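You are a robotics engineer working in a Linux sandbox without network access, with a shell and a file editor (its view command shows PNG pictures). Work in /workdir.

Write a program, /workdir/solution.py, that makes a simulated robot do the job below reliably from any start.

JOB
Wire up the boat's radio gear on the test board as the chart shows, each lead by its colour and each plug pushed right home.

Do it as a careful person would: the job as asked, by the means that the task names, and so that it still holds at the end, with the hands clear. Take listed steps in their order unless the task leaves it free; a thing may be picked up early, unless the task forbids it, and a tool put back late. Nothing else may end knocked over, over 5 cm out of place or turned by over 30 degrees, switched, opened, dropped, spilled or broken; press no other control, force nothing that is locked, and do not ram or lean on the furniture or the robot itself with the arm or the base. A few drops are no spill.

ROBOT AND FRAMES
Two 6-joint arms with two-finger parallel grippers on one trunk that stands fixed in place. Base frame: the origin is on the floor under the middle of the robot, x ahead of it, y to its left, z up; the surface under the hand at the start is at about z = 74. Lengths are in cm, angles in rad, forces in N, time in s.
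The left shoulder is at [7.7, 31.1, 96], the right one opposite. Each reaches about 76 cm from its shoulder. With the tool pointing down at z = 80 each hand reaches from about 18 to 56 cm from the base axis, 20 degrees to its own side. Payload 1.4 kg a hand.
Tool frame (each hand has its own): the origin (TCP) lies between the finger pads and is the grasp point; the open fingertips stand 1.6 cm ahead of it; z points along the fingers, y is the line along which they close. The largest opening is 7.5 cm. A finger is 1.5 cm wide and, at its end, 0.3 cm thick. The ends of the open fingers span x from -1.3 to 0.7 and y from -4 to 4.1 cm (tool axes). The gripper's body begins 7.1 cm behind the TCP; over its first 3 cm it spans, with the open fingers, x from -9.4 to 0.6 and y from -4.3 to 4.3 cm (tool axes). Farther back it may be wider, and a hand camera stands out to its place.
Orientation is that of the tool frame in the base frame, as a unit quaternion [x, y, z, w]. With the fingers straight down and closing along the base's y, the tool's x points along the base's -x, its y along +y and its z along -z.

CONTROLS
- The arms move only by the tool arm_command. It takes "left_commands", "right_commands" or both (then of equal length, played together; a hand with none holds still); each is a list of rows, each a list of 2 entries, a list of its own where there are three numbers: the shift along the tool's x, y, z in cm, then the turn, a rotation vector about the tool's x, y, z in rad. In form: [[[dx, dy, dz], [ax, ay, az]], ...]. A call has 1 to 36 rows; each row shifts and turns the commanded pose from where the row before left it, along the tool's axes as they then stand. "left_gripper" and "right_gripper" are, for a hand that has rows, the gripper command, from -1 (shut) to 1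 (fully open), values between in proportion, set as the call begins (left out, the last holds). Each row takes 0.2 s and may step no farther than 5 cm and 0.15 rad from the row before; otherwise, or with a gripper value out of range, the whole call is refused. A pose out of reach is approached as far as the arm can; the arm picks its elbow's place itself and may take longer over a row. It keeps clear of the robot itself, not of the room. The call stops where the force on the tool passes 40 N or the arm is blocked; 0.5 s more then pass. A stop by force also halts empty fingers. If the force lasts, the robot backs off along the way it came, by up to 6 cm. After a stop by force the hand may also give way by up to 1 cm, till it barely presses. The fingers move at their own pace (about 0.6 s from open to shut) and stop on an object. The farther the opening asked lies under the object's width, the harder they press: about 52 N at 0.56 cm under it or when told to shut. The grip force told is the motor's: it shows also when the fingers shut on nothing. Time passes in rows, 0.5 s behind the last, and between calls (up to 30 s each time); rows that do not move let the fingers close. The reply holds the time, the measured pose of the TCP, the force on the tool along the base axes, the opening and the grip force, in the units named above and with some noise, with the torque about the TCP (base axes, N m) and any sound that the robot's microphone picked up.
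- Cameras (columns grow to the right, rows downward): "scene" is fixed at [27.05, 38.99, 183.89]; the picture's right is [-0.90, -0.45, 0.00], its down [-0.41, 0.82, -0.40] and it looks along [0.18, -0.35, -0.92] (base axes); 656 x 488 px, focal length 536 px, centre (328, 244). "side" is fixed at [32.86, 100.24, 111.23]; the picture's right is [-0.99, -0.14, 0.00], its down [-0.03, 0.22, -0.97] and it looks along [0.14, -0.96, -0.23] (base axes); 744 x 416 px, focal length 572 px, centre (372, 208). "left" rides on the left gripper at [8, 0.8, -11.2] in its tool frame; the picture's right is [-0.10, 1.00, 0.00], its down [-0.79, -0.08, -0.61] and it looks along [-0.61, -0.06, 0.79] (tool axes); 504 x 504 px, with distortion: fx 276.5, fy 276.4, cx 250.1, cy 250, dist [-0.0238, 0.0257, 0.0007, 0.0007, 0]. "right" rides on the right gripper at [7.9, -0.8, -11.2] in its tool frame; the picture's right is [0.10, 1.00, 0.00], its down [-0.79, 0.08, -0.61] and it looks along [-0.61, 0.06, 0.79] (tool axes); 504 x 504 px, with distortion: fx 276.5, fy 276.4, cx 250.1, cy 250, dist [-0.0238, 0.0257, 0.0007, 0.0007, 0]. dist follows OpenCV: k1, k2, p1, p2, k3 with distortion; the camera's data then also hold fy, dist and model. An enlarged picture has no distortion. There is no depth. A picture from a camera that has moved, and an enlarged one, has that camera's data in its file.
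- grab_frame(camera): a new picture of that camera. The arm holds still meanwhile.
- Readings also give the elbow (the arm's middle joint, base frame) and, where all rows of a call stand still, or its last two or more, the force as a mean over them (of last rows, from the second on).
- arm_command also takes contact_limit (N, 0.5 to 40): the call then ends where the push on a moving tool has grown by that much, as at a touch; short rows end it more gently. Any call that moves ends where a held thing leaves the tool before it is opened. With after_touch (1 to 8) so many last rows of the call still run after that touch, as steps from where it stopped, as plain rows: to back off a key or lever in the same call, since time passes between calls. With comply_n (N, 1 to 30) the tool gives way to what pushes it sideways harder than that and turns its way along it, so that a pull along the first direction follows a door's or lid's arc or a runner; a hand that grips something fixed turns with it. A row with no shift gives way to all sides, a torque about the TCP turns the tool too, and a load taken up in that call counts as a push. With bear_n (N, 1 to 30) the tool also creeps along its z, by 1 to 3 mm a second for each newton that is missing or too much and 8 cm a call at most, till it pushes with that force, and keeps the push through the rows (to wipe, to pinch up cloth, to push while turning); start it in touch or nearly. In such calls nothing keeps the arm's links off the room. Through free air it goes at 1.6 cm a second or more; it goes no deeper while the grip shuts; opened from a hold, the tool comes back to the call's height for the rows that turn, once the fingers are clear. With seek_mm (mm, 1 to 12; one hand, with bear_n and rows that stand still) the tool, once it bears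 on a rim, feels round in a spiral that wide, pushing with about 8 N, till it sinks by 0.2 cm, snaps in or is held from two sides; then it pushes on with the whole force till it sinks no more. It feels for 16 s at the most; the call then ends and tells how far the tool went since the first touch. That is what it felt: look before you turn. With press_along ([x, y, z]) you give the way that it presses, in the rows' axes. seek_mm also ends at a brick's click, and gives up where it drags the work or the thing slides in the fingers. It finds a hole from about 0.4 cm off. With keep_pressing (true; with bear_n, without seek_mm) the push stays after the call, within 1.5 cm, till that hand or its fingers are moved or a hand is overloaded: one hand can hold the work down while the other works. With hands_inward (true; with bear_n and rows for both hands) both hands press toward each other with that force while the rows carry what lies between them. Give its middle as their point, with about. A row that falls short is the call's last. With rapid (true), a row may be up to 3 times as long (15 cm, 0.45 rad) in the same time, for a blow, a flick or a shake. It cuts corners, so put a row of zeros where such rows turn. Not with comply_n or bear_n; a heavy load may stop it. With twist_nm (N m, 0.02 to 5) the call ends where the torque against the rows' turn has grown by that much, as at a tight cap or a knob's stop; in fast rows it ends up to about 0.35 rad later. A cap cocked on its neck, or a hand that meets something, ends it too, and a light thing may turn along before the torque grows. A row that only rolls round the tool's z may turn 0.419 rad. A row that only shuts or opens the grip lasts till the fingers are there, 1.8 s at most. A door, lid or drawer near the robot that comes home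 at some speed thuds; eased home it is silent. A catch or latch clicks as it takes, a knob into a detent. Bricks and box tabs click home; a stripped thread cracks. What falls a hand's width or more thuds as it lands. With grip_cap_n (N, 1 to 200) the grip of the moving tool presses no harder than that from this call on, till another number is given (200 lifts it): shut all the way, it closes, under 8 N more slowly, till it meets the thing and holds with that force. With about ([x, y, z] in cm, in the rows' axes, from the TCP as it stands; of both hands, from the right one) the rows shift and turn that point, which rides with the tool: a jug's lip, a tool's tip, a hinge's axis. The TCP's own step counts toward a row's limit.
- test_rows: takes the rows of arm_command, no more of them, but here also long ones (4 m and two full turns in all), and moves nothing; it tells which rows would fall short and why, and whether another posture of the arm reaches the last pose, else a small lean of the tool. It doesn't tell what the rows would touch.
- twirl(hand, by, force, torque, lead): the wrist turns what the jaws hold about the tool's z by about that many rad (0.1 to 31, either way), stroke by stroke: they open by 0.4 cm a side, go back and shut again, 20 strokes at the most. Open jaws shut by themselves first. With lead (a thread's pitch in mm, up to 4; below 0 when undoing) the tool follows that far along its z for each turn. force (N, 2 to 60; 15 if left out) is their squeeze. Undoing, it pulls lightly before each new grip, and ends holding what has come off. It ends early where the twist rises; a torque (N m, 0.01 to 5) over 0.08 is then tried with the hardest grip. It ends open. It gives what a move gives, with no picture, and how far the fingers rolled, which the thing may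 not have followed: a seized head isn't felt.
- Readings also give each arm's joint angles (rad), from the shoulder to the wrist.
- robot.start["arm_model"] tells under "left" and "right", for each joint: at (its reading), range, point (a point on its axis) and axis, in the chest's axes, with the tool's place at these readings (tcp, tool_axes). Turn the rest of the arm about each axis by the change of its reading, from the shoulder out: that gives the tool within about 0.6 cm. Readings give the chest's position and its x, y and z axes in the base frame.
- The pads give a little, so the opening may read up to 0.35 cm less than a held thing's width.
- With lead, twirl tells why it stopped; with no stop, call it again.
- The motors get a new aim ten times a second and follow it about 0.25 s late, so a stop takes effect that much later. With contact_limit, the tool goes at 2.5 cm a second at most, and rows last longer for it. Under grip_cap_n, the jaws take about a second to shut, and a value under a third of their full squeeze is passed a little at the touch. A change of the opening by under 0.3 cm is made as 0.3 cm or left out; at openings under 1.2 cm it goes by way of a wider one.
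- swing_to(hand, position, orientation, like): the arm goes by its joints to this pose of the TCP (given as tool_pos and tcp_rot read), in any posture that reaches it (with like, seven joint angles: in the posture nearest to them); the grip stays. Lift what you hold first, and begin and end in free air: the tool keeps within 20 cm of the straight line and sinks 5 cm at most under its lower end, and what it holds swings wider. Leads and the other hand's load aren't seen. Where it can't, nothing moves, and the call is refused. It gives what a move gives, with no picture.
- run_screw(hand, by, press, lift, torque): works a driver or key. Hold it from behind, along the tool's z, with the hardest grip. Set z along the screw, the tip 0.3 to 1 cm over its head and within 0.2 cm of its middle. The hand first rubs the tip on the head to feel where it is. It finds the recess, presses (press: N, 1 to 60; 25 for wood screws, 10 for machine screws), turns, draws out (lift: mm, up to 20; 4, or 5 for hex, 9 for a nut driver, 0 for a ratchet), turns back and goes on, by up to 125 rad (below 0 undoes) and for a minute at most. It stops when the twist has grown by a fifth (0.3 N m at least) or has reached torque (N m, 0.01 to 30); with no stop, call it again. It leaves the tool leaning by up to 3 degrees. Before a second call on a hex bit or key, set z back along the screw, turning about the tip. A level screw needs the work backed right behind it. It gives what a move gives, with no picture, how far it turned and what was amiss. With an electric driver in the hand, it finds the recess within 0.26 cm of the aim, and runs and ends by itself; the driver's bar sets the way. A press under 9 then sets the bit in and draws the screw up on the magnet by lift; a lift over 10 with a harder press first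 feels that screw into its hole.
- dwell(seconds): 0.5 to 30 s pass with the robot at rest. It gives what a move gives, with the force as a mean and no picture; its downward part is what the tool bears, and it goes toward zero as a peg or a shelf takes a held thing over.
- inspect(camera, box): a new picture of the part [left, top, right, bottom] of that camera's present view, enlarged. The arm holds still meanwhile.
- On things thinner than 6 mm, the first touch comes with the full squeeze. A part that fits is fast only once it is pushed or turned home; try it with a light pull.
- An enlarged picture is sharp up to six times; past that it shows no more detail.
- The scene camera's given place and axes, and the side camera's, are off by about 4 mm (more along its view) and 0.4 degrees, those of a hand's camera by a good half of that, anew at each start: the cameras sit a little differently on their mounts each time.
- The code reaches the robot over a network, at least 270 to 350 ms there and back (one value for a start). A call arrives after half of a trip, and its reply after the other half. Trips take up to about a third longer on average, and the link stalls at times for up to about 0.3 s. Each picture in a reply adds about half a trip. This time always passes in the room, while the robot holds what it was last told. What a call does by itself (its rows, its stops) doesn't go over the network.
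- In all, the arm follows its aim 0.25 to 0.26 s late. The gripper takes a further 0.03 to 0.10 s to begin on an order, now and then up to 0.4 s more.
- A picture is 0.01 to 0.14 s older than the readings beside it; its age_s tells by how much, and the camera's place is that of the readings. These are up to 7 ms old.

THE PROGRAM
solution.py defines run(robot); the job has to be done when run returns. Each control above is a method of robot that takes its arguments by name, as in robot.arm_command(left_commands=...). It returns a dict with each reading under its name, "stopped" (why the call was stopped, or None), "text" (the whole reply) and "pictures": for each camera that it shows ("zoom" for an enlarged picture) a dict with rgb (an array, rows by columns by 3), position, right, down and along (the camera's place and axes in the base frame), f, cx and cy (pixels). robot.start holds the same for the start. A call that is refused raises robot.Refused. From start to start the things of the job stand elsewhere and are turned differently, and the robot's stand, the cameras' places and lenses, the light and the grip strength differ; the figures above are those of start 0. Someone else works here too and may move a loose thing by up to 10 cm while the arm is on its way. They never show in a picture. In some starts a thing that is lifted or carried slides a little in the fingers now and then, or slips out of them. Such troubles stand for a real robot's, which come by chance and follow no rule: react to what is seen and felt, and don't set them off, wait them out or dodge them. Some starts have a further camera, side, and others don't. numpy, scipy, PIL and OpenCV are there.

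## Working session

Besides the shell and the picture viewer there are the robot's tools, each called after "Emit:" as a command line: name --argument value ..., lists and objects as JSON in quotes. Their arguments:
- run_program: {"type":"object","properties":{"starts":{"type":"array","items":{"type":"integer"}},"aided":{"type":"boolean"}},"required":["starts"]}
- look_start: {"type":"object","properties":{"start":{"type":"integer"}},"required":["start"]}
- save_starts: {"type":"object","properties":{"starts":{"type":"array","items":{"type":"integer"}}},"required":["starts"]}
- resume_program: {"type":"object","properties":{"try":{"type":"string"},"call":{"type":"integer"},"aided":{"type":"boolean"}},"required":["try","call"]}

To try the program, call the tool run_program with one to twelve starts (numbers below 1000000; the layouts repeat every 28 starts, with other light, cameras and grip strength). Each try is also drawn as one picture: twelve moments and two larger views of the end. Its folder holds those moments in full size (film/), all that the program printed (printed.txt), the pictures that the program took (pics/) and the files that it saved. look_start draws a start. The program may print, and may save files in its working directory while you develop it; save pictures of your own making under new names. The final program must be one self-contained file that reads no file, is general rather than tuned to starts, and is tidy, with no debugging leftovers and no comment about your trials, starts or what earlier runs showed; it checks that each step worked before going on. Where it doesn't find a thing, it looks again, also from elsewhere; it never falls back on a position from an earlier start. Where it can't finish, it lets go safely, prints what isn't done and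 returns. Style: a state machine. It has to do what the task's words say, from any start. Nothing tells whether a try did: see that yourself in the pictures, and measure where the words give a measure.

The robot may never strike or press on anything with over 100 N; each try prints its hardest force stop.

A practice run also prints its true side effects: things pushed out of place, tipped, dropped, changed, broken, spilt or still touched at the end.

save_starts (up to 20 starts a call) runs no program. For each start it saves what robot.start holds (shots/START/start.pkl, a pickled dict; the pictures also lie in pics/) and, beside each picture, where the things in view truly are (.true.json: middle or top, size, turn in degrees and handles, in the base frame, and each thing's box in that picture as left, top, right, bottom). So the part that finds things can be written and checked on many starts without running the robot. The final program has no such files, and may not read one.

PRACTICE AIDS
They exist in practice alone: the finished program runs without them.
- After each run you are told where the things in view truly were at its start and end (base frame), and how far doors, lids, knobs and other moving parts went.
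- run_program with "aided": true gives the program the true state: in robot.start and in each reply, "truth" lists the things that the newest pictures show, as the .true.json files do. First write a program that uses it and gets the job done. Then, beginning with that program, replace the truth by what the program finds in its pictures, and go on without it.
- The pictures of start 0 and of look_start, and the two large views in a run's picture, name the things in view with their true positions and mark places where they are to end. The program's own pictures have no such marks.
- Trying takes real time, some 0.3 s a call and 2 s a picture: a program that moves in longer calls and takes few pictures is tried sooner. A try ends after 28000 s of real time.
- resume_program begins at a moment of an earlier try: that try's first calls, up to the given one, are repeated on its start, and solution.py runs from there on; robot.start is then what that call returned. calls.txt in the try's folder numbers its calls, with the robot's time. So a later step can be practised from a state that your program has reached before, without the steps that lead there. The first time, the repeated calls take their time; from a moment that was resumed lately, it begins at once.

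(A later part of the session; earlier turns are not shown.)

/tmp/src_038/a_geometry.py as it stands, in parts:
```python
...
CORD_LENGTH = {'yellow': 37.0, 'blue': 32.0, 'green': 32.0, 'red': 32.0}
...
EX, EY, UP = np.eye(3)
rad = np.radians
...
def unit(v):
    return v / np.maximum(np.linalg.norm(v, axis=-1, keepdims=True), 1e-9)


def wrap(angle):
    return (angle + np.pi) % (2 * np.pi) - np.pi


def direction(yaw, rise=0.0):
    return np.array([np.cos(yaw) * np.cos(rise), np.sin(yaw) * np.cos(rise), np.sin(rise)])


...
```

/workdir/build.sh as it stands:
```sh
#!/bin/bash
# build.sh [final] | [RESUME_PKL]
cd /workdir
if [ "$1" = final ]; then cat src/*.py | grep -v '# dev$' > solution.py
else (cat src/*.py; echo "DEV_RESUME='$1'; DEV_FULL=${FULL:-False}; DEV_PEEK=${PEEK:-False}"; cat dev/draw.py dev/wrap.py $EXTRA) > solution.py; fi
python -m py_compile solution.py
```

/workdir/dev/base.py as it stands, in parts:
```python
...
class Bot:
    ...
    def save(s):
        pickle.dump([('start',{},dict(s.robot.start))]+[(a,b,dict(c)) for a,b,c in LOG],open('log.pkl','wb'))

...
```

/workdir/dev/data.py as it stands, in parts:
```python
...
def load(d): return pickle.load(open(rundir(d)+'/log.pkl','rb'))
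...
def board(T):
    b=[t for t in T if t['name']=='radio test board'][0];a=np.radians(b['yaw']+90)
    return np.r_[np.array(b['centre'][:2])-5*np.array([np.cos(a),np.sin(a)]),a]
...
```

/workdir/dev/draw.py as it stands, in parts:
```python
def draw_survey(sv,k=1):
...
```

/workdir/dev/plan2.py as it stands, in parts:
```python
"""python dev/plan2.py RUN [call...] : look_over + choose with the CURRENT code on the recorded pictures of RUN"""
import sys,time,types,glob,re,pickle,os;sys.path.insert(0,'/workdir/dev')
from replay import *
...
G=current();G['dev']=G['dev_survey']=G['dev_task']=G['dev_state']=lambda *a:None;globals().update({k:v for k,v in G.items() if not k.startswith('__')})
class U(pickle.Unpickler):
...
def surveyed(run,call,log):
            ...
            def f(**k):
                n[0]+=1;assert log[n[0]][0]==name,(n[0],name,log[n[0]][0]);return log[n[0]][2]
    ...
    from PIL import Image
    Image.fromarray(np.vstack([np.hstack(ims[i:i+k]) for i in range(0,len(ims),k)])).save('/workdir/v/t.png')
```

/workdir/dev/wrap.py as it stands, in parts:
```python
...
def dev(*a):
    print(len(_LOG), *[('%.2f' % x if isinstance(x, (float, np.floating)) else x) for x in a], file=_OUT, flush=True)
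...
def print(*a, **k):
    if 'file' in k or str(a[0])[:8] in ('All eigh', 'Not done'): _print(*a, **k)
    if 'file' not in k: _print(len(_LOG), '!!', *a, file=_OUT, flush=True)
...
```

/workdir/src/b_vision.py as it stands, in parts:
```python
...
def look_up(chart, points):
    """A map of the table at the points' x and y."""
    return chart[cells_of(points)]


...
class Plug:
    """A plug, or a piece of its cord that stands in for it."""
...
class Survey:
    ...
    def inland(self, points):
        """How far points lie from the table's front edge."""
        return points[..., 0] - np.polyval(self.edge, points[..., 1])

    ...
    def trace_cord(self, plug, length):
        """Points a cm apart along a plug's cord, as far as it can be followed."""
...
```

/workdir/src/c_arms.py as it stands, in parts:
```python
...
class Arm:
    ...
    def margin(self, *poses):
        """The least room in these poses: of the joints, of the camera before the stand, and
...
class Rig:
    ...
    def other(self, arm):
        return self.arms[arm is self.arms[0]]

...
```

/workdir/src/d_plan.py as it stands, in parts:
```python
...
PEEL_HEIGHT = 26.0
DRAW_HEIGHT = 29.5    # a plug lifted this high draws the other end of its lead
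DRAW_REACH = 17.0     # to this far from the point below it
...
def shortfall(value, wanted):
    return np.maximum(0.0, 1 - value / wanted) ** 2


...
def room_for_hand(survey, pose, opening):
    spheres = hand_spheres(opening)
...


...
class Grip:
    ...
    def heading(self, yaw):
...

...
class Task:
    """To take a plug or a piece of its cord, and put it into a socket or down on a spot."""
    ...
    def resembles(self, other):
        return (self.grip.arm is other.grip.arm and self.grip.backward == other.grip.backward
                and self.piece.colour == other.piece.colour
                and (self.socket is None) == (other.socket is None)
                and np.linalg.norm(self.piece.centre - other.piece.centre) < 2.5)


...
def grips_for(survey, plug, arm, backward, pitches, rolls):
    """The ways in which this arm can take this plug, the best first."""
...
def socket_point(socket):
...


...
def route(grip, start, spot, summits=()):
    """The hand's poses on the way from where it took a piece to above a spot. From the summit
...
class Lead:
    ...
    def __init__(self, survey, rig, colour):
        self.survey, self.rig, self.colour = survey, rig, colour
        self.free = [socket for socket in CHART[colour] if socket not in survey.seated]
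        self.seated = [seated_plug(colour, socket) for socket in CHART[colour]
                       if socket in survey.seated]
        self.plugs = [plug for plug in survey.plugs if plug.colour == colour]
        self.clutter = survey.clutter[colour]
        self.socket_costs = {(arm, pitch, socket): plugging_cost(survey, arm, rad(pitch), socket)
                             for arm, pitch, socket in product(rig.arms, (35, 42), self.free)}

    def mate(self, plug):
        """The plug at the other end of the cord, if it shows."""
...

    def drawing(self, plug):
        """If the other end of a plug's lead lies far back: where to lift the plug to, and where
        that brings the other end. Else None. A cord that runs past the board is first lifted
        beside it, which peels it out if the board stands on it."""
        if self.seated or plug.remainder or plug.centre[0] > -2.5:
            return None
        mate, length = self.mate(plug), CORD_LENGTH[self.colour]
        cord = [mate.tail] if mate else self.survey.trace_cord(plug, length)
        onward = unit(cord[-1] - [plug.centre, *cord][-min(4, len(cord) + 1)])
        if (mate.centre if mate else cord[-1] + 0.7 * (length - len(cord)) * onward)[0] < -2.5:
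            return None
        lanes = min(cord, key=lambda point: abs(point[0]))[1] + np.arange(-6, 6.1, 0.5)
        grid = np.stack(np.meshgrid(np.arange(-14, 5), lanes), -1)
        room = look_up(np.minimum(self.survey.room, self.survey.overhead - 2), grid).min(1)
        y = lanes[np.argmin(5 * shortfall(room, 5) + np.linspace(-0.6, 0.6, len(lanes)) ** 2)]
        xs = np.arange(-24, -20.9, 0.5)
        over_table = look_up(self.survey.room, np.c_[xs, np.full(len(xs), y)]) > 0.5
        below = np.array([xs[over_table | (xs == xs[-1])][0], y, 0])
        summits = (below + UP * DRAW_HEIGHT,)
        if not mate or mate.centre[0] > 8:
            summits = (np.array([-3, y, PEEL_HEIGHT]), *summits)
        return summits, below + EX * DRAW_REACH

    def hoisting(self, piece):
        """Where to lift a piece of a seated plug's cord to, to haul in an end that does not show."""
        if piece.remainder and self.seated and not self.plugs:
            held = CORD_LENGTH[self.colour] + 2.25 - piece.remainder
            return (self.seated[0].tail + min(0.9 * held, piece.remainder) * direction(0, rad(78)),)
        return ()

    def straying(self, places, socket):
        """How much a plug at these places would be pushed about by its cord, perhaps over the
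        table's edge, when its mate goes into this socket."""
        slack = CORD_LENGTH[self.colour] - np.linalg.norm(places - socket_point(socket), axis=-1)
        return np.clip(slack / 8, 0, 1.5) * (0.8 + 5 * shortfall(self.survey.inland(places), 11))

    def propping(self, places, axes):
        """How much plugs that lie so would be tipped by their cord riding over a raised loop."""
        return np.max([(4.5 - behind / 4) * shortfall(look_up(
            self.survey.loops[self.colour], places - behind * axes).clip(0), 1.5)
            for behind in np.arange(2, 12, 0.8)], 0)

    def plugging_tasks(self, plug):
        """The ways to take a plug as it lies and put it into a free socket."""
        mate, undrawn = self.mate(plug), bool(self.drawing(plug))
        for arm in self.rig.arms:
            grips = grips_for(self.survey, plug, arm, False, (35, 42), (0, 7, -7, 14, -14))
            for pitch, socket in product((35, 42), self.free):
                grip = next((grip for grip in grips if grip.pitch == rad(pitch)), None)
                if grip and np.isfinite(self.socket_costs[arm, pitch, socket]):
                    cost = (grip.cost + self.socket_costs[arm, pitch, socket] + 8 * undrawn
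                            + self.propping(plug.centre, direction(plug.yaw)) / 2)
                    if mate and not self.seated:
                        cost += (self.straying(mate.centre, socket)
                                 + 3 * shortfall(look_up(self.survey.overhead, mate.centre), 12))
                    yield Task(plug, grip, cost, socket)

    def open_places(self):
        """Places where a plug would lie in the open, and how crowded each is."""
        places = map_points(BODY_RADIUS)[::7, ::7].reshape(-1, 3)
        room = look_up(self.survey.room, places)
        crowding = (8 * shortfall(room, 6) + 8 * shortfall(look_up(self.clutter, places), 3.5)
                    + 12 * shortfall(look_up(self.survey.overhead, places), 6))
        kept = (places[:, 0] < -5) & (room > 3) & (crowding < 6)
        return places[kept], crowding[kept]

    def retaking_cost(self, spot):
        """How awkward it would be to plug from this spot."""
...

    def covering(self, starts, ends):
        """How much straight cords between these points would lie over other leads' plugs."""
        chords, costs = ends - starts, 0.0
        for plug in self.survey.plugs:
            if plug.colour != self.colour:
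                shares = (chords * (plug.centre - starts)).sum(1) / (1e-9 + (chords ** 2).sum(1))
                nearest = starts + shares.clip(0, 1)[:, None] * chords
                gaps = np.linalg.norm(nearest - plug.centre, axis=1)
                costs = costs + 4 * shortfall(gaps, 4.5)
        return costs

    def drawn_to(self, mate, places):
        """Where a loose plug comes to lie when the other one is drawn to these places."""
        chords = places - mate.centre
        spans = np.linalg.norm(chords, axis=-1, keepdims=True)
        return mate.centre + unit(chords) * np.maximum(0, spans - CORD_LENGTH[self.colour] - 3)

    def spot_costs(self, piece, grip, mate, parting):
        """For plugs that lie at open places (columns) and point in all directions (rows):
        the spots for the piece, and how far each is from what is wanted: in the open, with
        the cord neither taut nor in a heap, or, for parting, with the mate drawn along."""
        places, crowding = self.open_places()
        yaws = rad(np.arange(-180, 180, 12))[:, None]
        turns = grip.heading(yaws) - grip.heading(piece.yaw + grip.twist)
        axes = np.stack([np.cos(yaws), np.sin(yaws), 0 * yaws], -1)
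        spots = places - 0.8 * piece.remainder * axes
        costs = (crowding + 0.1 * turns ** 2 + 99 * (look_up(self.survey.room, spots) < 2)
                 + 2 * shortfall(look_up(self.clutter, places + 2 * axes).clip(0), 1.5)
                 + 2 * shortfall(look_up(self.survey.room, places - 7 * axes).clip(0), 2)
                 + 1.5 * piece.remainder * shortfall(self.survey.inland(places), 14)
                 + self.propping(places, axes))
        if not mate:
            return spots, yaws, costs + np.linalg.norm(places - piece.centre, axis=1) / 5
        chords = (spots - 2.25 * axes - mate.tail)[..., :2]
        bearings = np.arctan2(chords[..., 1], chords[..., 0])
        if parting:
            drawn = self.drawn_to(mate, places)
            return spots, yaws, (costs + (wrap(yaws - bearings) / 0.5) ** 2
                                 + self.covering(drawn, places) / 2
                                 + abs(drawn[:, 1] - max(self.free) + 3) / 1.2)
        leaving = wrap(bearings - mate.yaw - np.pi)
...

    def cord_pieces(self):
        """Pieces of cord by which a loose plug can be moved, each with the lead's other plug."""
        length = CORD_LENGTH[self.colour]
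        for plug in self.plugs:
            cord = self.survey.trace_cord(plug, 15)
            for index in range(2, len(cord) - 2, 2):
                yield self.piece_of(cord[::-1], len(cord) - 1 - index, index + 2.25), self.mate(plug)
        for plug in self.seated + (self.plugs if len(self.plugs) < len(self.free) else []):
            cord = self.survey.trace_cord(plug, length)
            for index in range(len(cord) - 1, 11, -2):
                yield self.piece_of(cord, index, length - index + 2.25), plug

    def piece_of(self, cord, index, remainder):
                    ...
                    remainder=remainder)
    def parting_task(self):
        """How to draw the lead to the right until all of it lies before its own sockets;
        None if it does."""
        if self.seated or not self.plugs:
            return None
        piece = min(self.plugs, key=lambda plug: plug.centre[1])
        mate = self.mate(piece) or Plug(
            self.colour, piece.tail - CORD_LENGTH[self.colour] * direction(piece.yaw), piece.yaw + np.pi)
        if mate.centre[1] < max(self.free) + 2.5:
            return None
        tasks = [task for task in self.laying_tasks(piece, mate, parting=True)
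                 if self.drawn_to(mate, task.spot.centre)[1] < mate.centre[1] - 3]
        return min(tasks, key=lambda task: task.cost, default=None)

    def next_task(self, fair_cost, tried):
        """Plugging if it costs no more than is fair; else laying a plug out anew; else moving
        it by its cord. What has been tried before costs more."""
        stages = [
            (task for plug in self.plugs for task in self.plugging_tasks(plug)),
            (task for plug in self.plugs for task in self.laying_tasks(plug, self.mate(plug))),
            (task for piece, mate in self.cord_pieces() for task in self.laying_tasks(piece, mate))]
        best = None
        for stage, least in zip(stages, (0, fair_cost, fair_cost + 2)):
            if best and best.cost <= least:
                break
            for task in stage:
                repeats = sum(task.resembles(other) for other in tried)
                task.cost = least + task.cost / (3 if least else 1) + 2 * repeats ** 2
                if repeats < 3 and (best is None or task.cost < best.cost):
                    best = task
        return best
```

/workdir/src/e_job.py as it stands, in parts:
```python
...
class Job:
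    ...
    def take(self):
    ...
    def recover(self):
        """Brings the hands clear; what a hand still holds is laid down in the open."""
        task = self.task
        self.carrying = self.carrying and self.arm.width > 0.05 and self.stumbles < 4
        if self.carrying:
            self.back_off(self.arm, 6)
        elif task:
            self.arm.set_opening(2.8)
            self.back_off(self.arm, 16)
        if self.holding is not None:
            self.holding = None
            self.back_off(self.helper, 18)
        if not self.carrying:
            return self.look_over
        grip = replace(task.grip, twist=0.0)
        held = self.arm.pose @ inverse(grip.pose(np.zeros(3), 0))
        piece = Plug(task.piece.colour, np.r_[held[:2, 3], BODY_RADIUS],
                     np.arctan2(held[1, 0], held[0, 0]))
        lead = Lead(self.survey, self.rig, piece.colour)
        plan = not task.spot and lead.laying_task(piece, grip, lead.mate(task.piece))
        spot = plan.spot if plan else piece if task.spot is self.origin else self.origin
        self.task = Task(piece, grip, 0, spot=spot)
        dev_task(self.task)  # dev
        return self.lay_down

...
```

View /workdir/v/m.png

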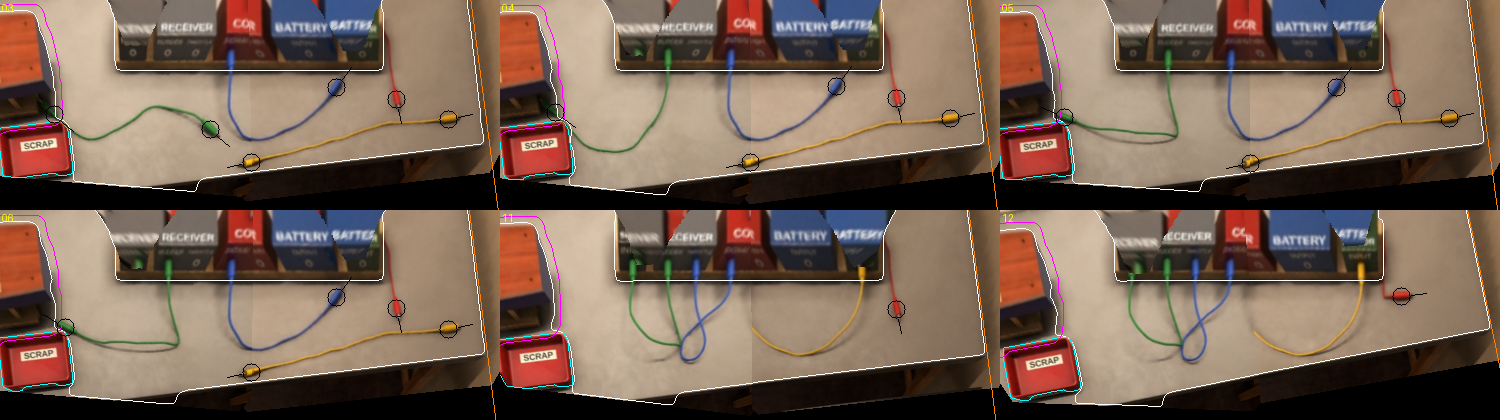

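```bash
cd /workdir; cat > dev/mates.py <<'E'
"""how the loose mate moves when the first end of a lead is plugged"""
import sys,re,glob,numpy as np
rows=[]
for d in sorted(sum([glob.glob('/workdir/runs/'+p) for p in sys.argv[1:]],[])):
    P=None;T=None;bad=False;S=[]
    for l in open(d+'/dev.txt'):
        w=l.split()
        if len(w)<2: continue
        if w[1]=='plugs':
            N=[(m[0],*map(float,m[1:])) for m in re.findall(r'(\w)\((-?[\d.]+),(-?[\d.]+),(-?\d+)\|',l)]
            if T and not bad and P:
                c,xy,s=T;b=[p for p in P if p[0]==c];a=[p for p in N if p[0]==c]
                if len(b)==2 and len(a)<=1:
                    m=max(b,key=lambda p:np.hypot(p[1]-xy[0],p[2]-xy[1]));o=min(b,key=lambda p:np.hypot(p[1]-xy[0],p[2]-xy[1]))
                    rows.append((d.split('/')[-1].replace('_start','-'),c,o[1:],s,m[1:],a[0][1:] if a else None))
            P=N;T=None;bad=False
        if w[1]=='TASK' and 'socket None' not in l:
            T=(w[2][0],np.array(l[l.index('[')+1:l.index(']')].split(),float),float(w[w.index('socket')+1]))
        if w[1]=='!!': bad=True
import pickle;pickle.dump(rows,open('/tmp/mates.pkl','wb'))
for r in sorted(rows,key=lambda r:(r[1],(37 if r[1]=='y' else 32)-np.hypot(r[4][0],r[4][1]-r[3]))):
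    n,c,o,s,m,a=r;slack=(37 if c=='y' else 32)-np.hypot(m[0],m[1]-s)
    if c in 'gr': print(n,c,'own(%.0f,%.0f)'%o[:2],'s%.0f'%s,'mate(%.0f,%.0f,%.0f)'%m,'slack %.0f'%slack,'->',a and '(%.0f,%.0f,%.0f)'%a)
print(len(rows))
E
python dev/mates.py '033*' '038*' '039*'
```

```text
033-10 g own(-19,-1) s23 mate(-18,-14,-12) slack -9 -> (-19,-3,-84)
038-27 g own(3,31) s23 mate(-20,3,-126) slack 4 -> (-22,-2,-84)
038-81 g own(-3,31) s23 mate(-16,2,-120) slack 5 -> (-16,3,-108)
033-13 g own(4,32) s23 mate(-16,2,-108) slack 5 -> (-16,0,-54)
038-18 g own(3,34) s23 mate(-15,2,-120) slack 6 -> (-15,-0,-54)
033-9 g own(1,35) s23 mate(-13,3,-114) slack 8 -> (-14,1,-60)
039-72 g own(-16,15) s23 mate(-14,4,-150) slack 8 -> (-14,4,-156)
039-77 g own(-12,8) s17 mate(-9,39,-132) slack 8 -> (-9,39,-126)
039-32 g own(-16,7) s17 mate(-6,38,72) slack 10 -> None
038-44 g own(-8,33) s23 mate(-16,16,156) slack 14 -> (-16,14,150)
038-17 g own(-12,20) s23 mate(-14,31,36) slack 16 -> (-13,32,0)
039-52 g own(-11,11) s23 mate(-3,37,54) slack 18 -> (-2,37,48)
033-15 g own(-1,31) s23 mate(-14,22,36) slack 18 -> (-18,21,42)
033-12 g own(-1,28) s23 mate(-12,23,24) slack 20 -> (-14,23,36)
038-49 g own(2,34) s23 mate(-11,22,72) slack 21 -> (-9,17,-18)
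039-50 g own(-17,6) s23 mate(-8,30,90) slack 21 -> None
038-19 g own(-11,20) s23 mate(-6,32,12) slack 22 -> (-3,33,-12)
033-7 g own(0,32) s23 mate(-10,24,36) slack 22 -> (-11,25,60)
033-11 g own(-11,24) s23 mate(-4,32,78) slack 22 -> (-3,32,96)
038-26 g own(5,34) s23 mate(-9,23,54) slack 23 -> (-12,23,78)
038-20 g own(1,30) s23 mate(-9,24,24) slack 23 -> (-9,25,30)
038-0 g own(6,32) s23 mate(-4,23,60) slack 28 -> (-4,20,-180)
039-52 r own(-4,-8) s-4 mate(-12,-42,-96) slack -7 -> (-13,-32,-72)
039-32 r own(-5,-6) s-4 mate(-17,-39,-114) slack -7 -> (-17,-29,-90)
039-47 r own(-6,-5) s-4 mate(-15,-38,-114) slack -4 -> (-15,-31,-78)
038-17 r own(6,-29) s-4 mate(-3,-39,108) slack -3 -> (-11,-23,-6)
033-11 r own(2,-29) s-4 mate(-12,-37,54) slack -3 -> (-14,-30,-84)
038-44 r own(0,-30) s-4 mate(-2,-39,114) slack -3 -> (-8,-29,6)
033-16 r own(7,-32) s-4 mate(-14,-36,-84) slack -2 -> (-16,-31,-72)
038-22 r own(6,-29) s-4 mate(-8,-38,66) slack -2 -> (-11,-29,-54)
039-54 r own(-5,-12) s-13 mate(-13,-44,-78) slack -1 -> (-14,-40,-78)
038-81 r own(-3,-30) s-4 mate(-5,-36,24) slack -1 -> (-13,-28,-120)
038-18 r own(-14,-24) s-4 mate(-12,-34,-72) slack -0 -> (-12,-27,-78)
033-12 r own(-1,-27) s-4 mate(-3,-36,120) slack 0 -> (-7,-31,-72)
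038-49 r own(-5,-16) s-4 mate(-7,-32,-48) slack 4 -> (-7,-32,-54)
033-15 r own(6,-29) s-4 mate(-9,-27,-30) slack 7 -> (-11,-26,-36)
033-13 r own(8,-41) s-4 mate(-14,-24,-96) slack 8 -> (-14,-24,-102)
038-26 r own(1,-36) s-4 mate(-11,-25,-54) slack 8 -> (-15,-24,-42)
038-27 r own(-0,-37) s-4 mate(-13,-24,-48) slack 8 -> (-16,-21,-12)
033-9 r own(3,-33) s-4 mate(-15,-20,-72) slack 10 -> (-15,-20,-6)
038-24 r own(-13,-40) s-13 mate(-8,-23,-72) slack 19 -> (-6,-19,36)
033-7 r own(-2,-31) s-13 mate(-9,-7,66) slack 21 -> (-10,-6,12)
038-0 r own(3,-35) s-13 mate(-7,-5,78) slack 21 -> (-7,-4,18)
039-45 r own(0,-39) s-13 mate(-7,-6,108) slack 22 -> (-6,-3,42)
039-72 r own(-2,-38) s-13 mate(-5,-5,96) slack 23 -> (-4,-2,96)
038-20 r own(6,-33) s-4 mate(-4,-6,66) slack 27 -> (-6,-4,24)
039-50 r own(-11,-29) s-13 mate(-3,-16,-78) slack 28 -> (-3,-16,-72)
103
```

```bash
cd /workdir; cp -r src /tmp/src_039; python - <<'E'
import re
s=open('src/d_plan.py').read()
a=s.index("    def drawing(self, plug):");b=s.index("    def hoisting(self, piece):")
s=s[:a]+'''    def far_end(self, plug):
        """The plug at the other end of the cord; if it does not show, where the cord heads."""
        if self.mate(plug):
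            return self.mate(plug)
        cord = self.survey.trace_cord(plug, self.length)
        onward = unit(cord[-1] - [plug.centre, *cord][-min(4, len(cord) + 1)]) * [1, 1, 0]
        return Plug(self.colour, cord[-1] + (0.8 * (self.length - len(cord)) + 2.25) * onward,
                    np.arctan2(onward[1], onward[0]))

    def runs_back(self, plug):
        """Whether this plug's cord runs past the board to a plug that is out of reach."""
        return (not self.seated and not plug.remainder and plug.centre[0] < -2
                and self.far_end(plug).centre[0] > (7 if self.mate(plug) else 4))

    def drawing(self, plug):
        """Where to lift a plug to, to draw the other end of its lead forward: first beside the
        board, which peels the cord out if the board stands on it, then near the table's edge."""
        cord = self.survey.trace_cord(plug, self.length)
        lanes = min(cord, key=lambda point: abs(point[0]))[1] + np.arange(-6, 6.1, 0.5)
        grid = np.stack(np.meshgrid(np.arange(-14, 5), lanes), -1)
        room = look_up(np.minimum(self.survey.room, self.survey.overhead - 2), grid).min(1)
        y = lanes[np.argmin(5 * shortfall(room, 5) + np.linspace(-0.6, 0.6, len(lanes)) ** 2)]
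        x = np.clip(np.polyval(self.survey.edge, y) + 0.5, -24, -21)
        return np.array([-3, y, PEEL_HEIGHT]), np.array([x, y, DRAW_HEIGHT])

'''+s[b:]
a=s.index("    def straying(self, places, socket):");b=s.index("    def propping(self, places, axes):")
s=s[:a]+'''    def trouble(self, places):
        """How hard it would be to get at plugs that lie at these places."""
        survey = self.survey
        return (10 * shortfall(look_up(survey.room, places).clip(0), 4.5)
                + 8 * shortfall(look_up(survey.overhead, places), 7)
                + 8 * shortfall(survey.inland(places), 6) + (places[..., 0] + 4).clip(0) / 2)

    def straying(self, places, socket):
        """How much plugs at these places would be pushed about by their cord, perhaps over the
        table's edge, or lie under it, when their mate goes into this socket."""
        slack = self.length - np.linalg.norm(places - socket_point(socket), axis=-1)
        beside = np.hypot((places[..., 0] + 9).clip(None, 0), places[..., 1] - socket)
        return (np.clip(slack / 8, 0, 1.5) * (0.8 + 5 * shortfall(self.survey.inland(places), 11))
                + 8 * shortfall(beside, 7))

'''+s[b:]
a=s.index("    def plugging_tasks(self, plug):");b=s.index("    def open_places(self):")
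s=s[:a]+'''    def plugging_tasks(self, plug):
        """The ways to take a plug as it lies and put it into a free socket."""
        mate = self.far_end(plug)
        awkward = self.propping(plug.centre, direction(plug.yaw)) / 2
        if not self.seated:
            awkward += min(self.trouble(mate.centre) + 3 * (not self.mate(plug)), 12)
        for arm in self.rig.arms:
            grips = grips_for(self.survey, plug, arm, False, (35, 42), (0, 7, -7, 14, -14))
            for pitch, socket in product((35, 42), self.free):
                grip = next((grip for grip in grips if grip.pitch == rad(pitch)), None)
                if grip and np.isfinite(self.socket_costs[arm, pitch, socket]):
                    cost = awkward + grip.cost + self.socket_costs[arm, pitch, socket]
                    yield Task(plug, grip, cost + (not self.seated) * self.straying(mate.centre, socket),
                               socket)

'''+s[b:]
a=s.index("    def covering(self, starts, ends):");b=s.index("    def cord_pieces(self):")
s=s[:a]+'''    def covering(self, starts, ends):
        """How much straight cords between these points would lie over other leads' plugs."""
        chords, costs = ends - starts, 0.0
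        for plug in self.survey.plugs:
            if plug.colour != self.colour:
                shares = (chords * (plug.centre - starts)).sum(-1) / (1e-9 + (chords ** 2).sum(-1))
                nearest = starts + shares.clip(0, 1)[..., None] * chords
                costs = costs + 4 * shortfall(np.linalg.norm(nearest - plug.centre, axis=-1), 4.5)
        return costs

    def spot_costs(self, held, grip, mate, parting):
        """For plugs that lie at open places (columns) and point in all directions (rows):
        the spots for the held piece, and how far each is from what is wanted: in the open,
        with the cord not in a heap, and with a loose mate drawn or pushed to a good place."""
        places, crowding = self.open_places()
        yaws = rad(np.arange(-180, 180, 12))[:, None]
        turns = grip.heading(yaws) - grip.heading(held.yaw)
        axes = np.stack([np.cos(yaws), np.sin(yaws), 0 * yaws], -1)
        spots = places - 0.8 * held.remainder * axes
        costs = (crowding + 0.1 * turns ** 2 + 99 * (look_up(self.survey.room, spots) < 2)
                 + 2 * shortfall(look_up(self.clutter, places + 2 * axes).clip(0), 1.5)
                 + 2 * shortfall(look_up(self.survey.room, places - 7 * axes).clip(0), 2)
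                 + 1.5 * held.remainder * shortfall(self.survey.inland(places), 14)
                 + 8 * shortfall(np.linalg.norm((places - mate.centre)[:, :2], axis=1), 9)
                 + self.propping(places, axes))
        chords, chord = (spots - 2.25 * axes - mate.tail) * [1, 1, 0], (held.tail - mate.tail)[:2]
        leaving = wrap(np.arctan2(chords[..., 1], chords[..., 0]) - mate.yaw - np.pi)
        before = wrap(np.arctan2(chord[1], chord[0]) - mate.yaw - np.pi)
        curl = before + wrap(held.yaw - before - mate.yaw - np.pi)
        bends = abs(np.array([leaving * bool(self.seated), curl + turns - leaving]))
        length = self.length - held.remainder
        slack = (length - np.linalg.norm(chords, axis=-1)
                 - 4.5 * (bends - np.sin(bends.clip(0, np.pi))).sum(0))
        costs += (bends[1] / 0.8) ** 2
        if self.seated:
            return spots, yaws, (costs + ((slack - 4) / 9) ** 2 + 99 * (slack < 2)
                                 + self.covering(mate.tail, places))
        pushed = np.clip(slack - 2 * max(0, length - np.linalg.norm(chord)), 0, 8)
        landings = mate.centre - unit(chords) * np.minimum(slack, pushed)[..., None]
        costs += self.trouble(landings) + self.covering(landings, places) / (1 + parting)
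        if parting:
            return spots, yaws, costs + abs(landings[..., 1] - max(self.free) + 3) / 1.2
        return spots, yaws, costs + (slack / 8) ** 2 + np.min(
            [self.straying(np.broadcast_to(end, landings.shape), socket)
             for end, socket in product((places, landings), self.free)], 0)

    def laying_task(self, piece, grip, mate, summits=(), parting=False):
        """The best way to lay a piece, taken with this grip, so that its plug is easy to take."""
        held, urgency = replace(piece, yaw=piece.yaw + grip.twist), 0 if parting else 6
        if len(summits) > 1:
            mate = Plug(self.colour, summits[1] * [1, 1, 0] + EX * DRAW_REACH, 0)
            held, urgency = Plug(self.colour, mate.centre - EX * (self.length + 4.5), np.pi), 2.5
        spots, yaws, costs = self.spot_costs(held, grip, mate, parting)
        best = None
        for index in np.argsort(costs, None)[:6000]:
            turn, place = np.unravel_index(index, costs.shape)
            spot, cost = Plug(self.colour, spots[turn, place], yaws[turn, 0]), costs[turn, place]
            if cost > (best.cost - grip.cost if best else 40):
                break
            pose = grip.pose(spot.centre, spot.yaw)
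            if grip.arm.margin(pose) > 0.08:
                plug = replace(spot, centre=spot.centre + 0.8 * piece.remainder * direction(spot.yaw))
                cost += (grip.cost + min(self.retaking_cost(plug), urgency)
                         + 4 * shortfall(room_for_hand(self.survey, pose, 3.2), 2))
                if (cost < (best.cost if best else np.inf)
                        and grip.arm.margin(*route(grip, piece, spot, summits)) > 0.03):
                    best = Task(piece, grip, cost, spot=spot, summits=summits)
        return best

    def laying_tasks(self, piece, mate, parting=False):
        """The ways to take a piece from either end and lay it out anew."""
        drawing = self.runs_back(piece)
        summits = self.drawing(piece) if drawing else self.hoisting(piece)
        for backward, arm in product((True,) if drawing else (False, True), self.rig.arms):
            grips = (grips_for(self.survey, piece, arm, backward, (15,), (0,)) if piece.remainder else
                     grips_for(self.survey, piece, arm, backward, (20, 10, 35), (0, 7, -7, 14, -14, 21, -21)))
            task = grips and self.laying_task(piece, grips[0], mate, summits, parting)
            if task:
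                task.cost += piece.remainder / 2
                yield task

'''+s[b:]
s=s.replace("""        length = CORD_LENGTH[self.colour]
        for plug in self.plugs:
            cord = self.survey.trace_cord(plug, 15)
            for index in range(2, len(cord) - 2, 2):
                yield self.piece_of(cord[::-1], len(cord) - 1 - index, index + 2.25), self.mate(plug)
""","""        for plug in self.plugs:
            cord, mate = self.survey.trace_cord(plug, 15), self.far_end(plug)
            for index in range(2, len(cord) - 2, 2):
                yield self.piece_of(cord[::-1], len(cord) - 1 - index, index + 2.25), mate
""").replace("""            cord = self.survey.trace_cord(plug, length)
            for index in range(len(cord) - 1, 11, -2):
                yield self.piece_of(cord, index, length - index + 2.25), plug""","""            cord = self.survey.trace_cord(plug, self.length)
            for index in range(len(cord) - 1, 11, -2):
                yield self.piece_of(cord, index, self.length - index + 2.25), plug""")
s=s.replace("held = CORD_LENGTH[self.colour] + 2.25 - piece.remainder","held = self.length + 2.25 - piece.remainder")
s=s.replace("""        self.survey, self.rig, self.colour = survey, rig, colour
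""","""        self.survey, self.rig, self.colour, self.length = survey, rig, colour, CORD_LENGTH[colour]
""")
s=s.replace("""        mate = self.mate(piece) or Plug(
            self.colour, piece.tail - CORD_LENGTH[self.colour] * direction(piece.yaw), piece.yaw + np.pi)
""","""        mate = self.far_end(piece)
""").replace("""                 if self.drawn_to(mate, task.spot.centre)[1] < mate.centre[1] - 3]""","""                 if np.linalg.norm(task.spot.centre - mate.centre) > self.length + 6.5]""")
s=s.replace("self.laying_tasks(plug, self.mate(plug))","self.laying_tasks(plug, self.far_end(plug))")
s=s.replace("""                and np.linalg.norm(self.piece.centre - other.piece.centre) < 2.5)""","""                and bool(self.piece.remainder) == bool(other.piece.remainder)
                and np.linalg.norm(self.piece.centre - other.piece.centre)
                < (6 if self.piece.remainder else 2.5))""")
open('src/d_plan.py','w').write(s)
e=open('src/e_job.py').read()
e=e.replace("lead.laying_task(piece, grip, lead.mate(task.piece))","lead.laying_task(piece, grip, lead.far_end(task.piece))")
open('src/e_job.py','w').write(e)
E
sed -n 110,186p src/a_geometry.py; cat dev/data.py | head -30; ls -d runs/0[23]* | sed 's/runs.//' | tr '\n' ' '
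```

```text
    return (frame(point) @ turned(UP * yaw) @ turned(EX * roll) @ turned(EY * (np.pi - pitch))
            @ frame(-np.asarray(tool_point, float)))


def between(start, end, share):
    """The pose part of the way along the straight line from start to end."""
    pose = start @ turned(share * rotation_of(inverse(start) @ end))
    pose[:3, 3] = (1 - share) * start[:3, 3] + share * end[:3, 3]
    return pose


def robust(errors):
    """Residuals for least squares in which outliers count little."""
    return np.sign(errors) * np.sqrt(np.log1p(errors ** 2))


def best_fit(residuals, start, scale=1.0):
    """Least squares from a start, for unknowns that may be off by about `scale`."""
    start = np.asarray(start, float)
    step = least_squares(lambda step: residuals(start + step * scale), np.zeros(len(start))).x
    return start + step * scale


# ---------------------------------------------------------------------------- kinematics
def tool_pose(side, joints):
    sign = SIDES[side]
    out = direction(-sign * joints[0])
    across = np.cross(UP, out)

    def link(angle):
        return np.sin(angle) * out + np.cos(angle) * UP

    last = link(joints[1:4].sum())
    wrist = (np.array([6, 30 * sign, 96]) + 2 * out + UPPER_ARM * link(joints[1])
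             + FOREARM * link(joints[1] + joints[2] - FOREARM_BEND) + 7.4 * last)
    z = np.sin(joints[4]) * last - sign * np.cos(joints[4]) * across
    level = np.cross(across, last)
    x = np.cos(joints[5]) * level - sign * np.sin(joints[5]) * np.cross(z, level)
    return frame(wrist + 4.4 * x + 16.63 * z, np.stack([x, np.cross(z, x), z], 1))


def joints_for(side, pose):
    """Joint angles for a tool pose; beyond the arm's length they fall outside their range."""
    sign = SIDES[side]
    x, z = pose[:3, 0], pose[:3, 2]
    wrist = pose[:3, 3] - 4.4 * x - 16.63 * z - [6, 30 * sign, 96]
    bearing = np.arctan2(wrist[1], wrist[0])
    out = direction(bearing)
    across = np.array([-out[1], out[0], 0])
    last = unit(z - (z @ across) * across)
    ahead, high = (wrist - 7.4 * last) @ out - 2, (wrist - 7.4 * last)[2]
    cosine = (ahead ** 2 + high ** 2 - UPPER_ARM ** 2 - FOREARM ** 2) / (2 * UPPER_ARM * FOREARM)
    bend = np.arccos(np.clip(cosine, -1, 1))
    shoulder = np.arctan2(ahead, high) - np.arctan2(FOREARM * np.sin(bend),
                                                    UPPER_ARM + FOREARM * np.cos(bend))
    elbow = bend + FOREARM_BEND
    tilt = np.arctan2(last @ out, last[2]) % (2 * np.pi) - shoulder - elbow
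    level = last[2] * out - (last @ out) * UP
    roll = np.arctan2(np.linalg.det([level, x, z]), level @ x)
    return np.array([-sign * bearing, shoulder, elbow, tilt,
                     np.arccos(np.clip(-sign * (z @ across), -1, 1)), -sign * roll])


def joint_margin(joints):
    """How far the joints are from their limits and the elbow from being straight."""
    return min((joints - JOINT_MIN).min(), (JOINT_MAX - joints).min(),
               (joints[2] - FOREARM_BEND - 0.2) / 2)


def deflection(side, joints, tool_point, force):
    """How far the soft joints have to be aimed beyond their place to exert a force."""
    place = apply(tool_pose(side, joints), tool_point)
    torques = [(apply(tool_pose(side, joints + 1e-5 * axis), tool_point) - place) @ force / 1e-5
               for axis in np.eye(6)]
    return np.array(torques) / JOINT_STIFFNESS


import pickle,glob,numpy as np
def rundir(d):
    import os
    p='/workdir/runs/'+d.rstrip('/')
    return p if os.path.isdir(p) else glob.glob(p+'*')[0]
def load(d): return pickle.load(open(rundir(d)+'/log.pkl','rb'))
RUNS=['015_start1']+['016_start%d'%s for s in(22,30,36,37,42,48)]
def truth(log):
    T={}
    for n,k,r in log:
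        for t in r.get('truth',[]) or []: T[(t['name'],tuple(t['centre']))]=t
    return list(T.values())
def board(T):
    b=[t for t in T if t['name']=='radio test board'][0];a=np.radians(b['yaw']+90)
    return np.r_[np.array(b['centre'][:2])-5*np.array([np.cos(a),np.sin(a)]),a]
def views(d):
    log=load(d);last=log[0][2];out=[]
    for i,(n,k,r) in enumerate(log):
        if 'left_tool_pos' in r: last=r
        if n in('grab_frame','inspect') and k['camera'] in('left','right'): out.append((i,k['camera'],list(r['pictures'].values())[0],last))
    return out,truth(log)
020_start23 021_start1 021_start14 021_start23 021_start8 022_start8 023_start8 024_start8 025_start1 026_start1 027_start1 028_start2 028_start3 028_start4 028_start5 029_start2 029_start3 029_start4 029_start6 030_start6 031_start6 032_start6 033_start10 033_start11 033_start12 033_start13 033_start15 033_start16 033_start7 033_start9 034_start16 034_start21 034_start25 034_start4 035_start16 035_start17 035_start21 035_start25 036_start16 036_start25 037_start16 037_start21 037_start25 037_start53 038_start0 038_start17 038_start18 038_start19 038_start20 038_start22 038_start24 038_start26 038_start27 038_start44 038_start49 038_start81 039_start32 039_start45 039_start47 039_start50 039_start52 039_start54 039_start72 039_start77 
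```

```bash
cd /workdir; cat > dev/draws.py <<'E'
"""python dev/draws.py [layouts] : parting and both draws planned on each layout's first survey"""
import sys;sys.path.insert(0,'/workdir/dev')
from plan2 import *
from plan2 import G
R={}
for d in sorted(glob.glob('/workdir/runs/0[2345]*')):
    if os.path.exists(d+'/state0.pkl') and os.path.exists(d+'/log.pkl') and not d.split('/')[-1][:3] in('040','041'): R[int(d.split('start')[1])%28]=d.split('/')[-1]
for k in [int(a) for a in sys.argv[1:]] or sorted(R):
    try: job=surveyed(R[k],0,load(R[k]))
    except Exception as e: print(k,'skip',repr(e)[:60]);continue
    out='%2d (%.0f,%.0f)'%(k,*job.rig.board[:2,3]);t0=time.time()
    for col in('yellow','green','red'):
        L=G['Lead'](job.survey,job.rig,col);t=L.parting_task() if col=='yellow' else L.next_task(4,[])
        if not t or not t.spot: out+=' | %s %s'%(col[0],t and 'PLUG');continue
        out+=' | %s%s%s (%.0f,%.0f,%.0f) c%.1f'%(col[0],t.grip.arm.side[0],'B' if t.grip.backward else 'F',*t.spot.centre[:2],np.degrees(t.spot.yaw),t.cost)
        if col!='yellow':
            if len(t.summits)<2: out+=' NODRAW';continue
            P=t.summits[1]*[1,1,0]+EX*G['DRAW_REACH'];ch=t.spot.centre-P;land=P+unit(ch)*max(np.linalg.norm(ch)-36.5,-8)
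            out+=' top(%.0f,%.0f) land(%.0f,%.0f) m%.2f'%(*t.summits[1][:2],*land[:2],t.grip.arm.margin(*G['route'](t.grip,t.piece,t.spot,t.summits)))
    print(out,'%.0fs'%(time.time()-t0),flush=True)
E
./build.sh; (python dev/draws.py $(seq 0 13) > /tmp/d1.txt 2>&1 &  python dev/draws.py $(seq 14 27) > /tmp/d2.txt 2>&1; wait); cat /tmp/d1.txt /tmp/d2.txt
```

```text
 0 (52,-2) | yrB (-14,-37,168) c5.3 | glB (-19,-4,-144) c5.3 top(-21,33) land(-5,30) m0.11 | rrF (-13,-16,72) c9.4 NODRAW 21s
 1 (54,-3) | yrB (-6,-37,-180) c6.5 | glB (-17,3,-144) c6.5 top(-21,31) land(-2,36) m0.04 | rrF (-17,-20,36) c9.8 NODRAW 13s
 2 (50,-15) | yrF (-6,-43,-96) c2.7 | grB (-17,-4,-96) c5.4 top(-22,30) land(-5,31) m0.15 | rrB (-7,-4,96) c4.1 top(-24,-40) land(-7,-40) m0.26 3s
 3 (50,-4) | yrB (-17,-37,-180) c5.6 | glB (-14,-5,-132) c4.8 top(-21,32) land(-5,30) m0.18 | rrB (-13,-1,108) c4.8 top(-21,-32) land(-3,-36) m0.09 3s
 4 (49,-10) | yrF (-13,-40,-12) c3.9 | glB (-20,-2,-132) c5.2 top(-24,33) land(-7,32) m0.09 | rrB (-6,-2,96) c4.5 top(-22,-32) land(-4,-39) m0.11 11s
 5 (51,-5) | yrF (-6,-40,-84) c3.3 | glB (-17,-6,-132) c5.0 top(-24,30) land(-7,29) m0.18 | rrB (-19,-1,120) c4.2 top(-23,-32) land(-5,-35) m0.09 11s
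 6 (53,-15) | y None | glF (-8,15,-108) c13.1 NODRAW | rrB (-17,-1,84) c4.2 top(-24,-32) land(-6,-35) m0.09 2s
 7 (45,-8) | yrB (-12,-39,-180) c4.6 | glB (-16,-4,-132) c5.4 top(-21,32) land(-4,31) m0.08 | rrB (-16,1,120) c4.7 top(-21,-31) land(-3,-34) m0.22 10s
 8 (48,-7) | yrF (-9,-41,-72) c2.8 | glB (-17,-4,-120) c4.3 top(-24,32) land(-7,31) m0.13 | rrB (-17,-1,132) c5.6 top(-21,-30) land(-2,-34) m0.05 11s
 9 (48,-6) | yrF (-6,-40,-12) c3.9 | glB (-19,-2,-144) c5.0 top(-21,31) land(-4,31) m0.14 | rrB (-14,-1,108) c4.7 top(-24,-32) land(-6,-36) m0.11 11s
10 (49,-6) | yrF (-7,-40,-84) c2.4 | glB (-14,-5,-120) c5.1 top(-24,32) land(-7,31) m0.03 | rrB (-14,-4,120) c5.6 top(-21,-34) land(-3,-38) m0.28 3s
11 (47,-6) | yrF (-7,-40,-84) c2.8 | glB (-13,-6,-120) c4.9 top(-24,32) land(-7,30) m0.13 | rrB (-14,-1,120) c4.5 top(-21,-33) land(-3,-36) m0.17 3s
12 (47,-7) | yrF (-12,-40,-84) c3.6 | glB (-10,-1,-108) c4.8 top(-24,33) land(-7,36) m0.09 | rrB (-19,5,132) c4.9 top(-21,-32) land(-5,-29) m0.08 10s
13 (54,4) | yrB (-16,-40,-168) c3.6 | glB (-19,-4,-108) c4.3 top(-24,31) land(-7,31) m0.09 | rrB (-19,-4,120) c4.5 top(-21,-37) land(-4,-37) m0.10 3s
14 (52,-13) | yrF (-6,-43,-84) c0.5 | glB (-34,54,132) c4.3 top(-24,31) land(-6,30) m0.35 | rrB (-9,-9,108) c9.7 NODRAW 23s
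15 (49,2) | yrF (-6,-39,0) c3.6 | glB (-13,-6,-108) c5.0 top(-24,32) land(-7,30) m0.09 | rrB (-16,-4,132) c4.2 top(-21,-37) land(-3,-38) m0.21 12s
16 (49,-1) | yrB (-10,-40,-156) c4.4 | glB (-9,-6,-108) c4.8 top(-22,31) land(-5,30) m0.10 | rrB (-16,1,132) c5.3 top(-21,-29) land(-2,-33) m0.15 3s
17 (47,-3) | yrF (-9,-41,-84) c1.8 | glB (-12,-5,-120) c4.6 top(-24,30) land(-6,31) m0.08 | rrB (-19,-5,120) c5.0 top(-21,-32) land(-1,-37) m0.09 10s
18 (49,-2) | yrF (-12,-41,-84) c4.4 | glB (-12,-9,-120) c5.0 top(-24,31) land(-7,27) m0.09 | rrB (-19,-4,120) c4.7 top(-21,-34) land(-3,-36) m0.22 11s
19 (50,-4) | yrF (-9,-40,-84) c2.9 | glB (-9,-2,-144) c7.0 top(-21,31) land(-4,34) m0.05 | rrB (-13,-2,108) c4.7 top(-21,-32) land(-2,-37) m0.11 3s
20 (51,-14) | yrF (-7,-40,-12) c3.6 | glB (-16,1,-180) c6.7 top(-21,29) land(-2,34) m0.10 | rrB (-16,-8,84) c4.8 top(-24,-35) land(-5,-43) m0.30 12s
21 (46,-7) | yrB (-9,-40,-156) c3.7 | glB (-12,-6,-120) c4.6 top(-24,32) land(-7,30) m0.18 | rrB (-12,-2,120) c4.5 top(-21,-31) land(-2,-37) m0.08 11s
22 (52,-10) | yrF (-6,-41,-84) c1.0 | glB (-13,-1,-120) c5.6 top(-24,30) land(-6,35) m0.05 | rrB (-14,2,120) c4.6 top(-21,-29) land(-3,-33) m0.17 11s
23 (48,-15) | yrF (-10,-40,-12) c4.2 | glB (-9,54,96) c6.3 top(-21,31) land(-2,23) m0.24 | rrB (-9,2,96) c4.7 top(-21,-32) land(-4,-34) m0.11 12s
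24 (48,-3) | yrB (-14,-37,168) c5.6 | glB (-13,-1,-132) c6.0 top(-21,36) land(-4,35) m0.04 | rrB (-13,1,108) c5.0 top(-21,-33) land(-3,-35) m0.09 3s
25 (50,1) | yrB (-12,-40,-168) c3.7 | glB (-20,-1,-132) c4.6 top(-24,30) land(-6,33) m0.24 | rrB (-20,-9,120) c5.0 top(-23,-36) land(-3,-42) m0.24 3s
26 (47,-12) | yrB (-9,-39,-168) c4.3 | glB (-12,2,-156) c7.0 top(-23,34) land(-5,38) m0.09 | rrB (-19,1,120) c5.1 top(-21,-31) land(-3,-33) m0.17 3s
27 (50,-5) | yrF (-10,-41,-84) c2.7 | glB (-16,-8,-120) c4.6 top(-24,31) land(-8,28) m0.08 | rrB (-21,-1,132) c4.7 top(-21,-31) land(-3,-33) m0.20 11s
```

```bash
cd /workdir; cat > /tmp/q2.py <<'E'
import sys;sys.path.insert(0,'/workdir/dev')
from plan2 import *
from plan2 import G
ims=[]
for run,col in (('038_start0','red'),('027_start1','red'),('032_start6','green'),('021_start14','red'),('039_start45','red'),('020_start23','green')):
    try: job=surveyed(run,0,load(run))
    except Exception as e: print(run,repr(e)[:50]);continue
    L=G['Lead'](job.survey,job.rig,col);im=draw_survey(job.survey)
    for p in L.plugs:
        c=job.survey.trace_cord(p,32);f=L.far_end(p)
        print(run,p.centre,np.degrees(p.yaw),'cord',len(c),c[-1],'far',f.centre,L.runs_back(p),L.mate(p) is not None)
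        for q in c: cv2.circle(im,P(q),1,(255,255,255),-1)
    ims.append(np.ascontiguousarray(im[0:260,20:520]))
while len(ims)%3: ims.append(ims[0]*0)
from PIL import Image
Image.fromarray(np.vstack([np.hstack(ims[i:i+3]) for i in range(0,len(ims),3)])).save('/workdir/v/t.png')
E
python /tmp/q2.py
```

```text
038_start0 [-18.  -26.6   0.6] 162.0 cord 23 [  4.84 -34.14   0.19] far [ 13.93 -36.72   0.19] True False
027_start1 FileNotFoundError(2, 'No such file or directory')
021_start14 [ -1.2 -42.6   0.6] -150.0 cord 32 [ 28.82 -28.99   0.19] far [ 30.97 -28.33   0.19] False False
039_start45 [ -5.8 -30.4   0.6] 174.0 cord 32 [ 26.89 -34.73   0.19] far [ 29.01 -35.46   0.19] True False
020_start23 Setback('the board does not show')
numpy/_core/fromnumeric.py:3860: RuntimeWarning: Mean of empty slice.
  return _methods._mean(a, axis=axis, dtype=dtype,
numpy/_core/_methods.py:144: RuntimeWarning: invalid value encountered in scalar divide
  ret = ret.dtype.type(ret / rcount)
<string>:260: RuntimeWarning: invalid value encountered in cast
```

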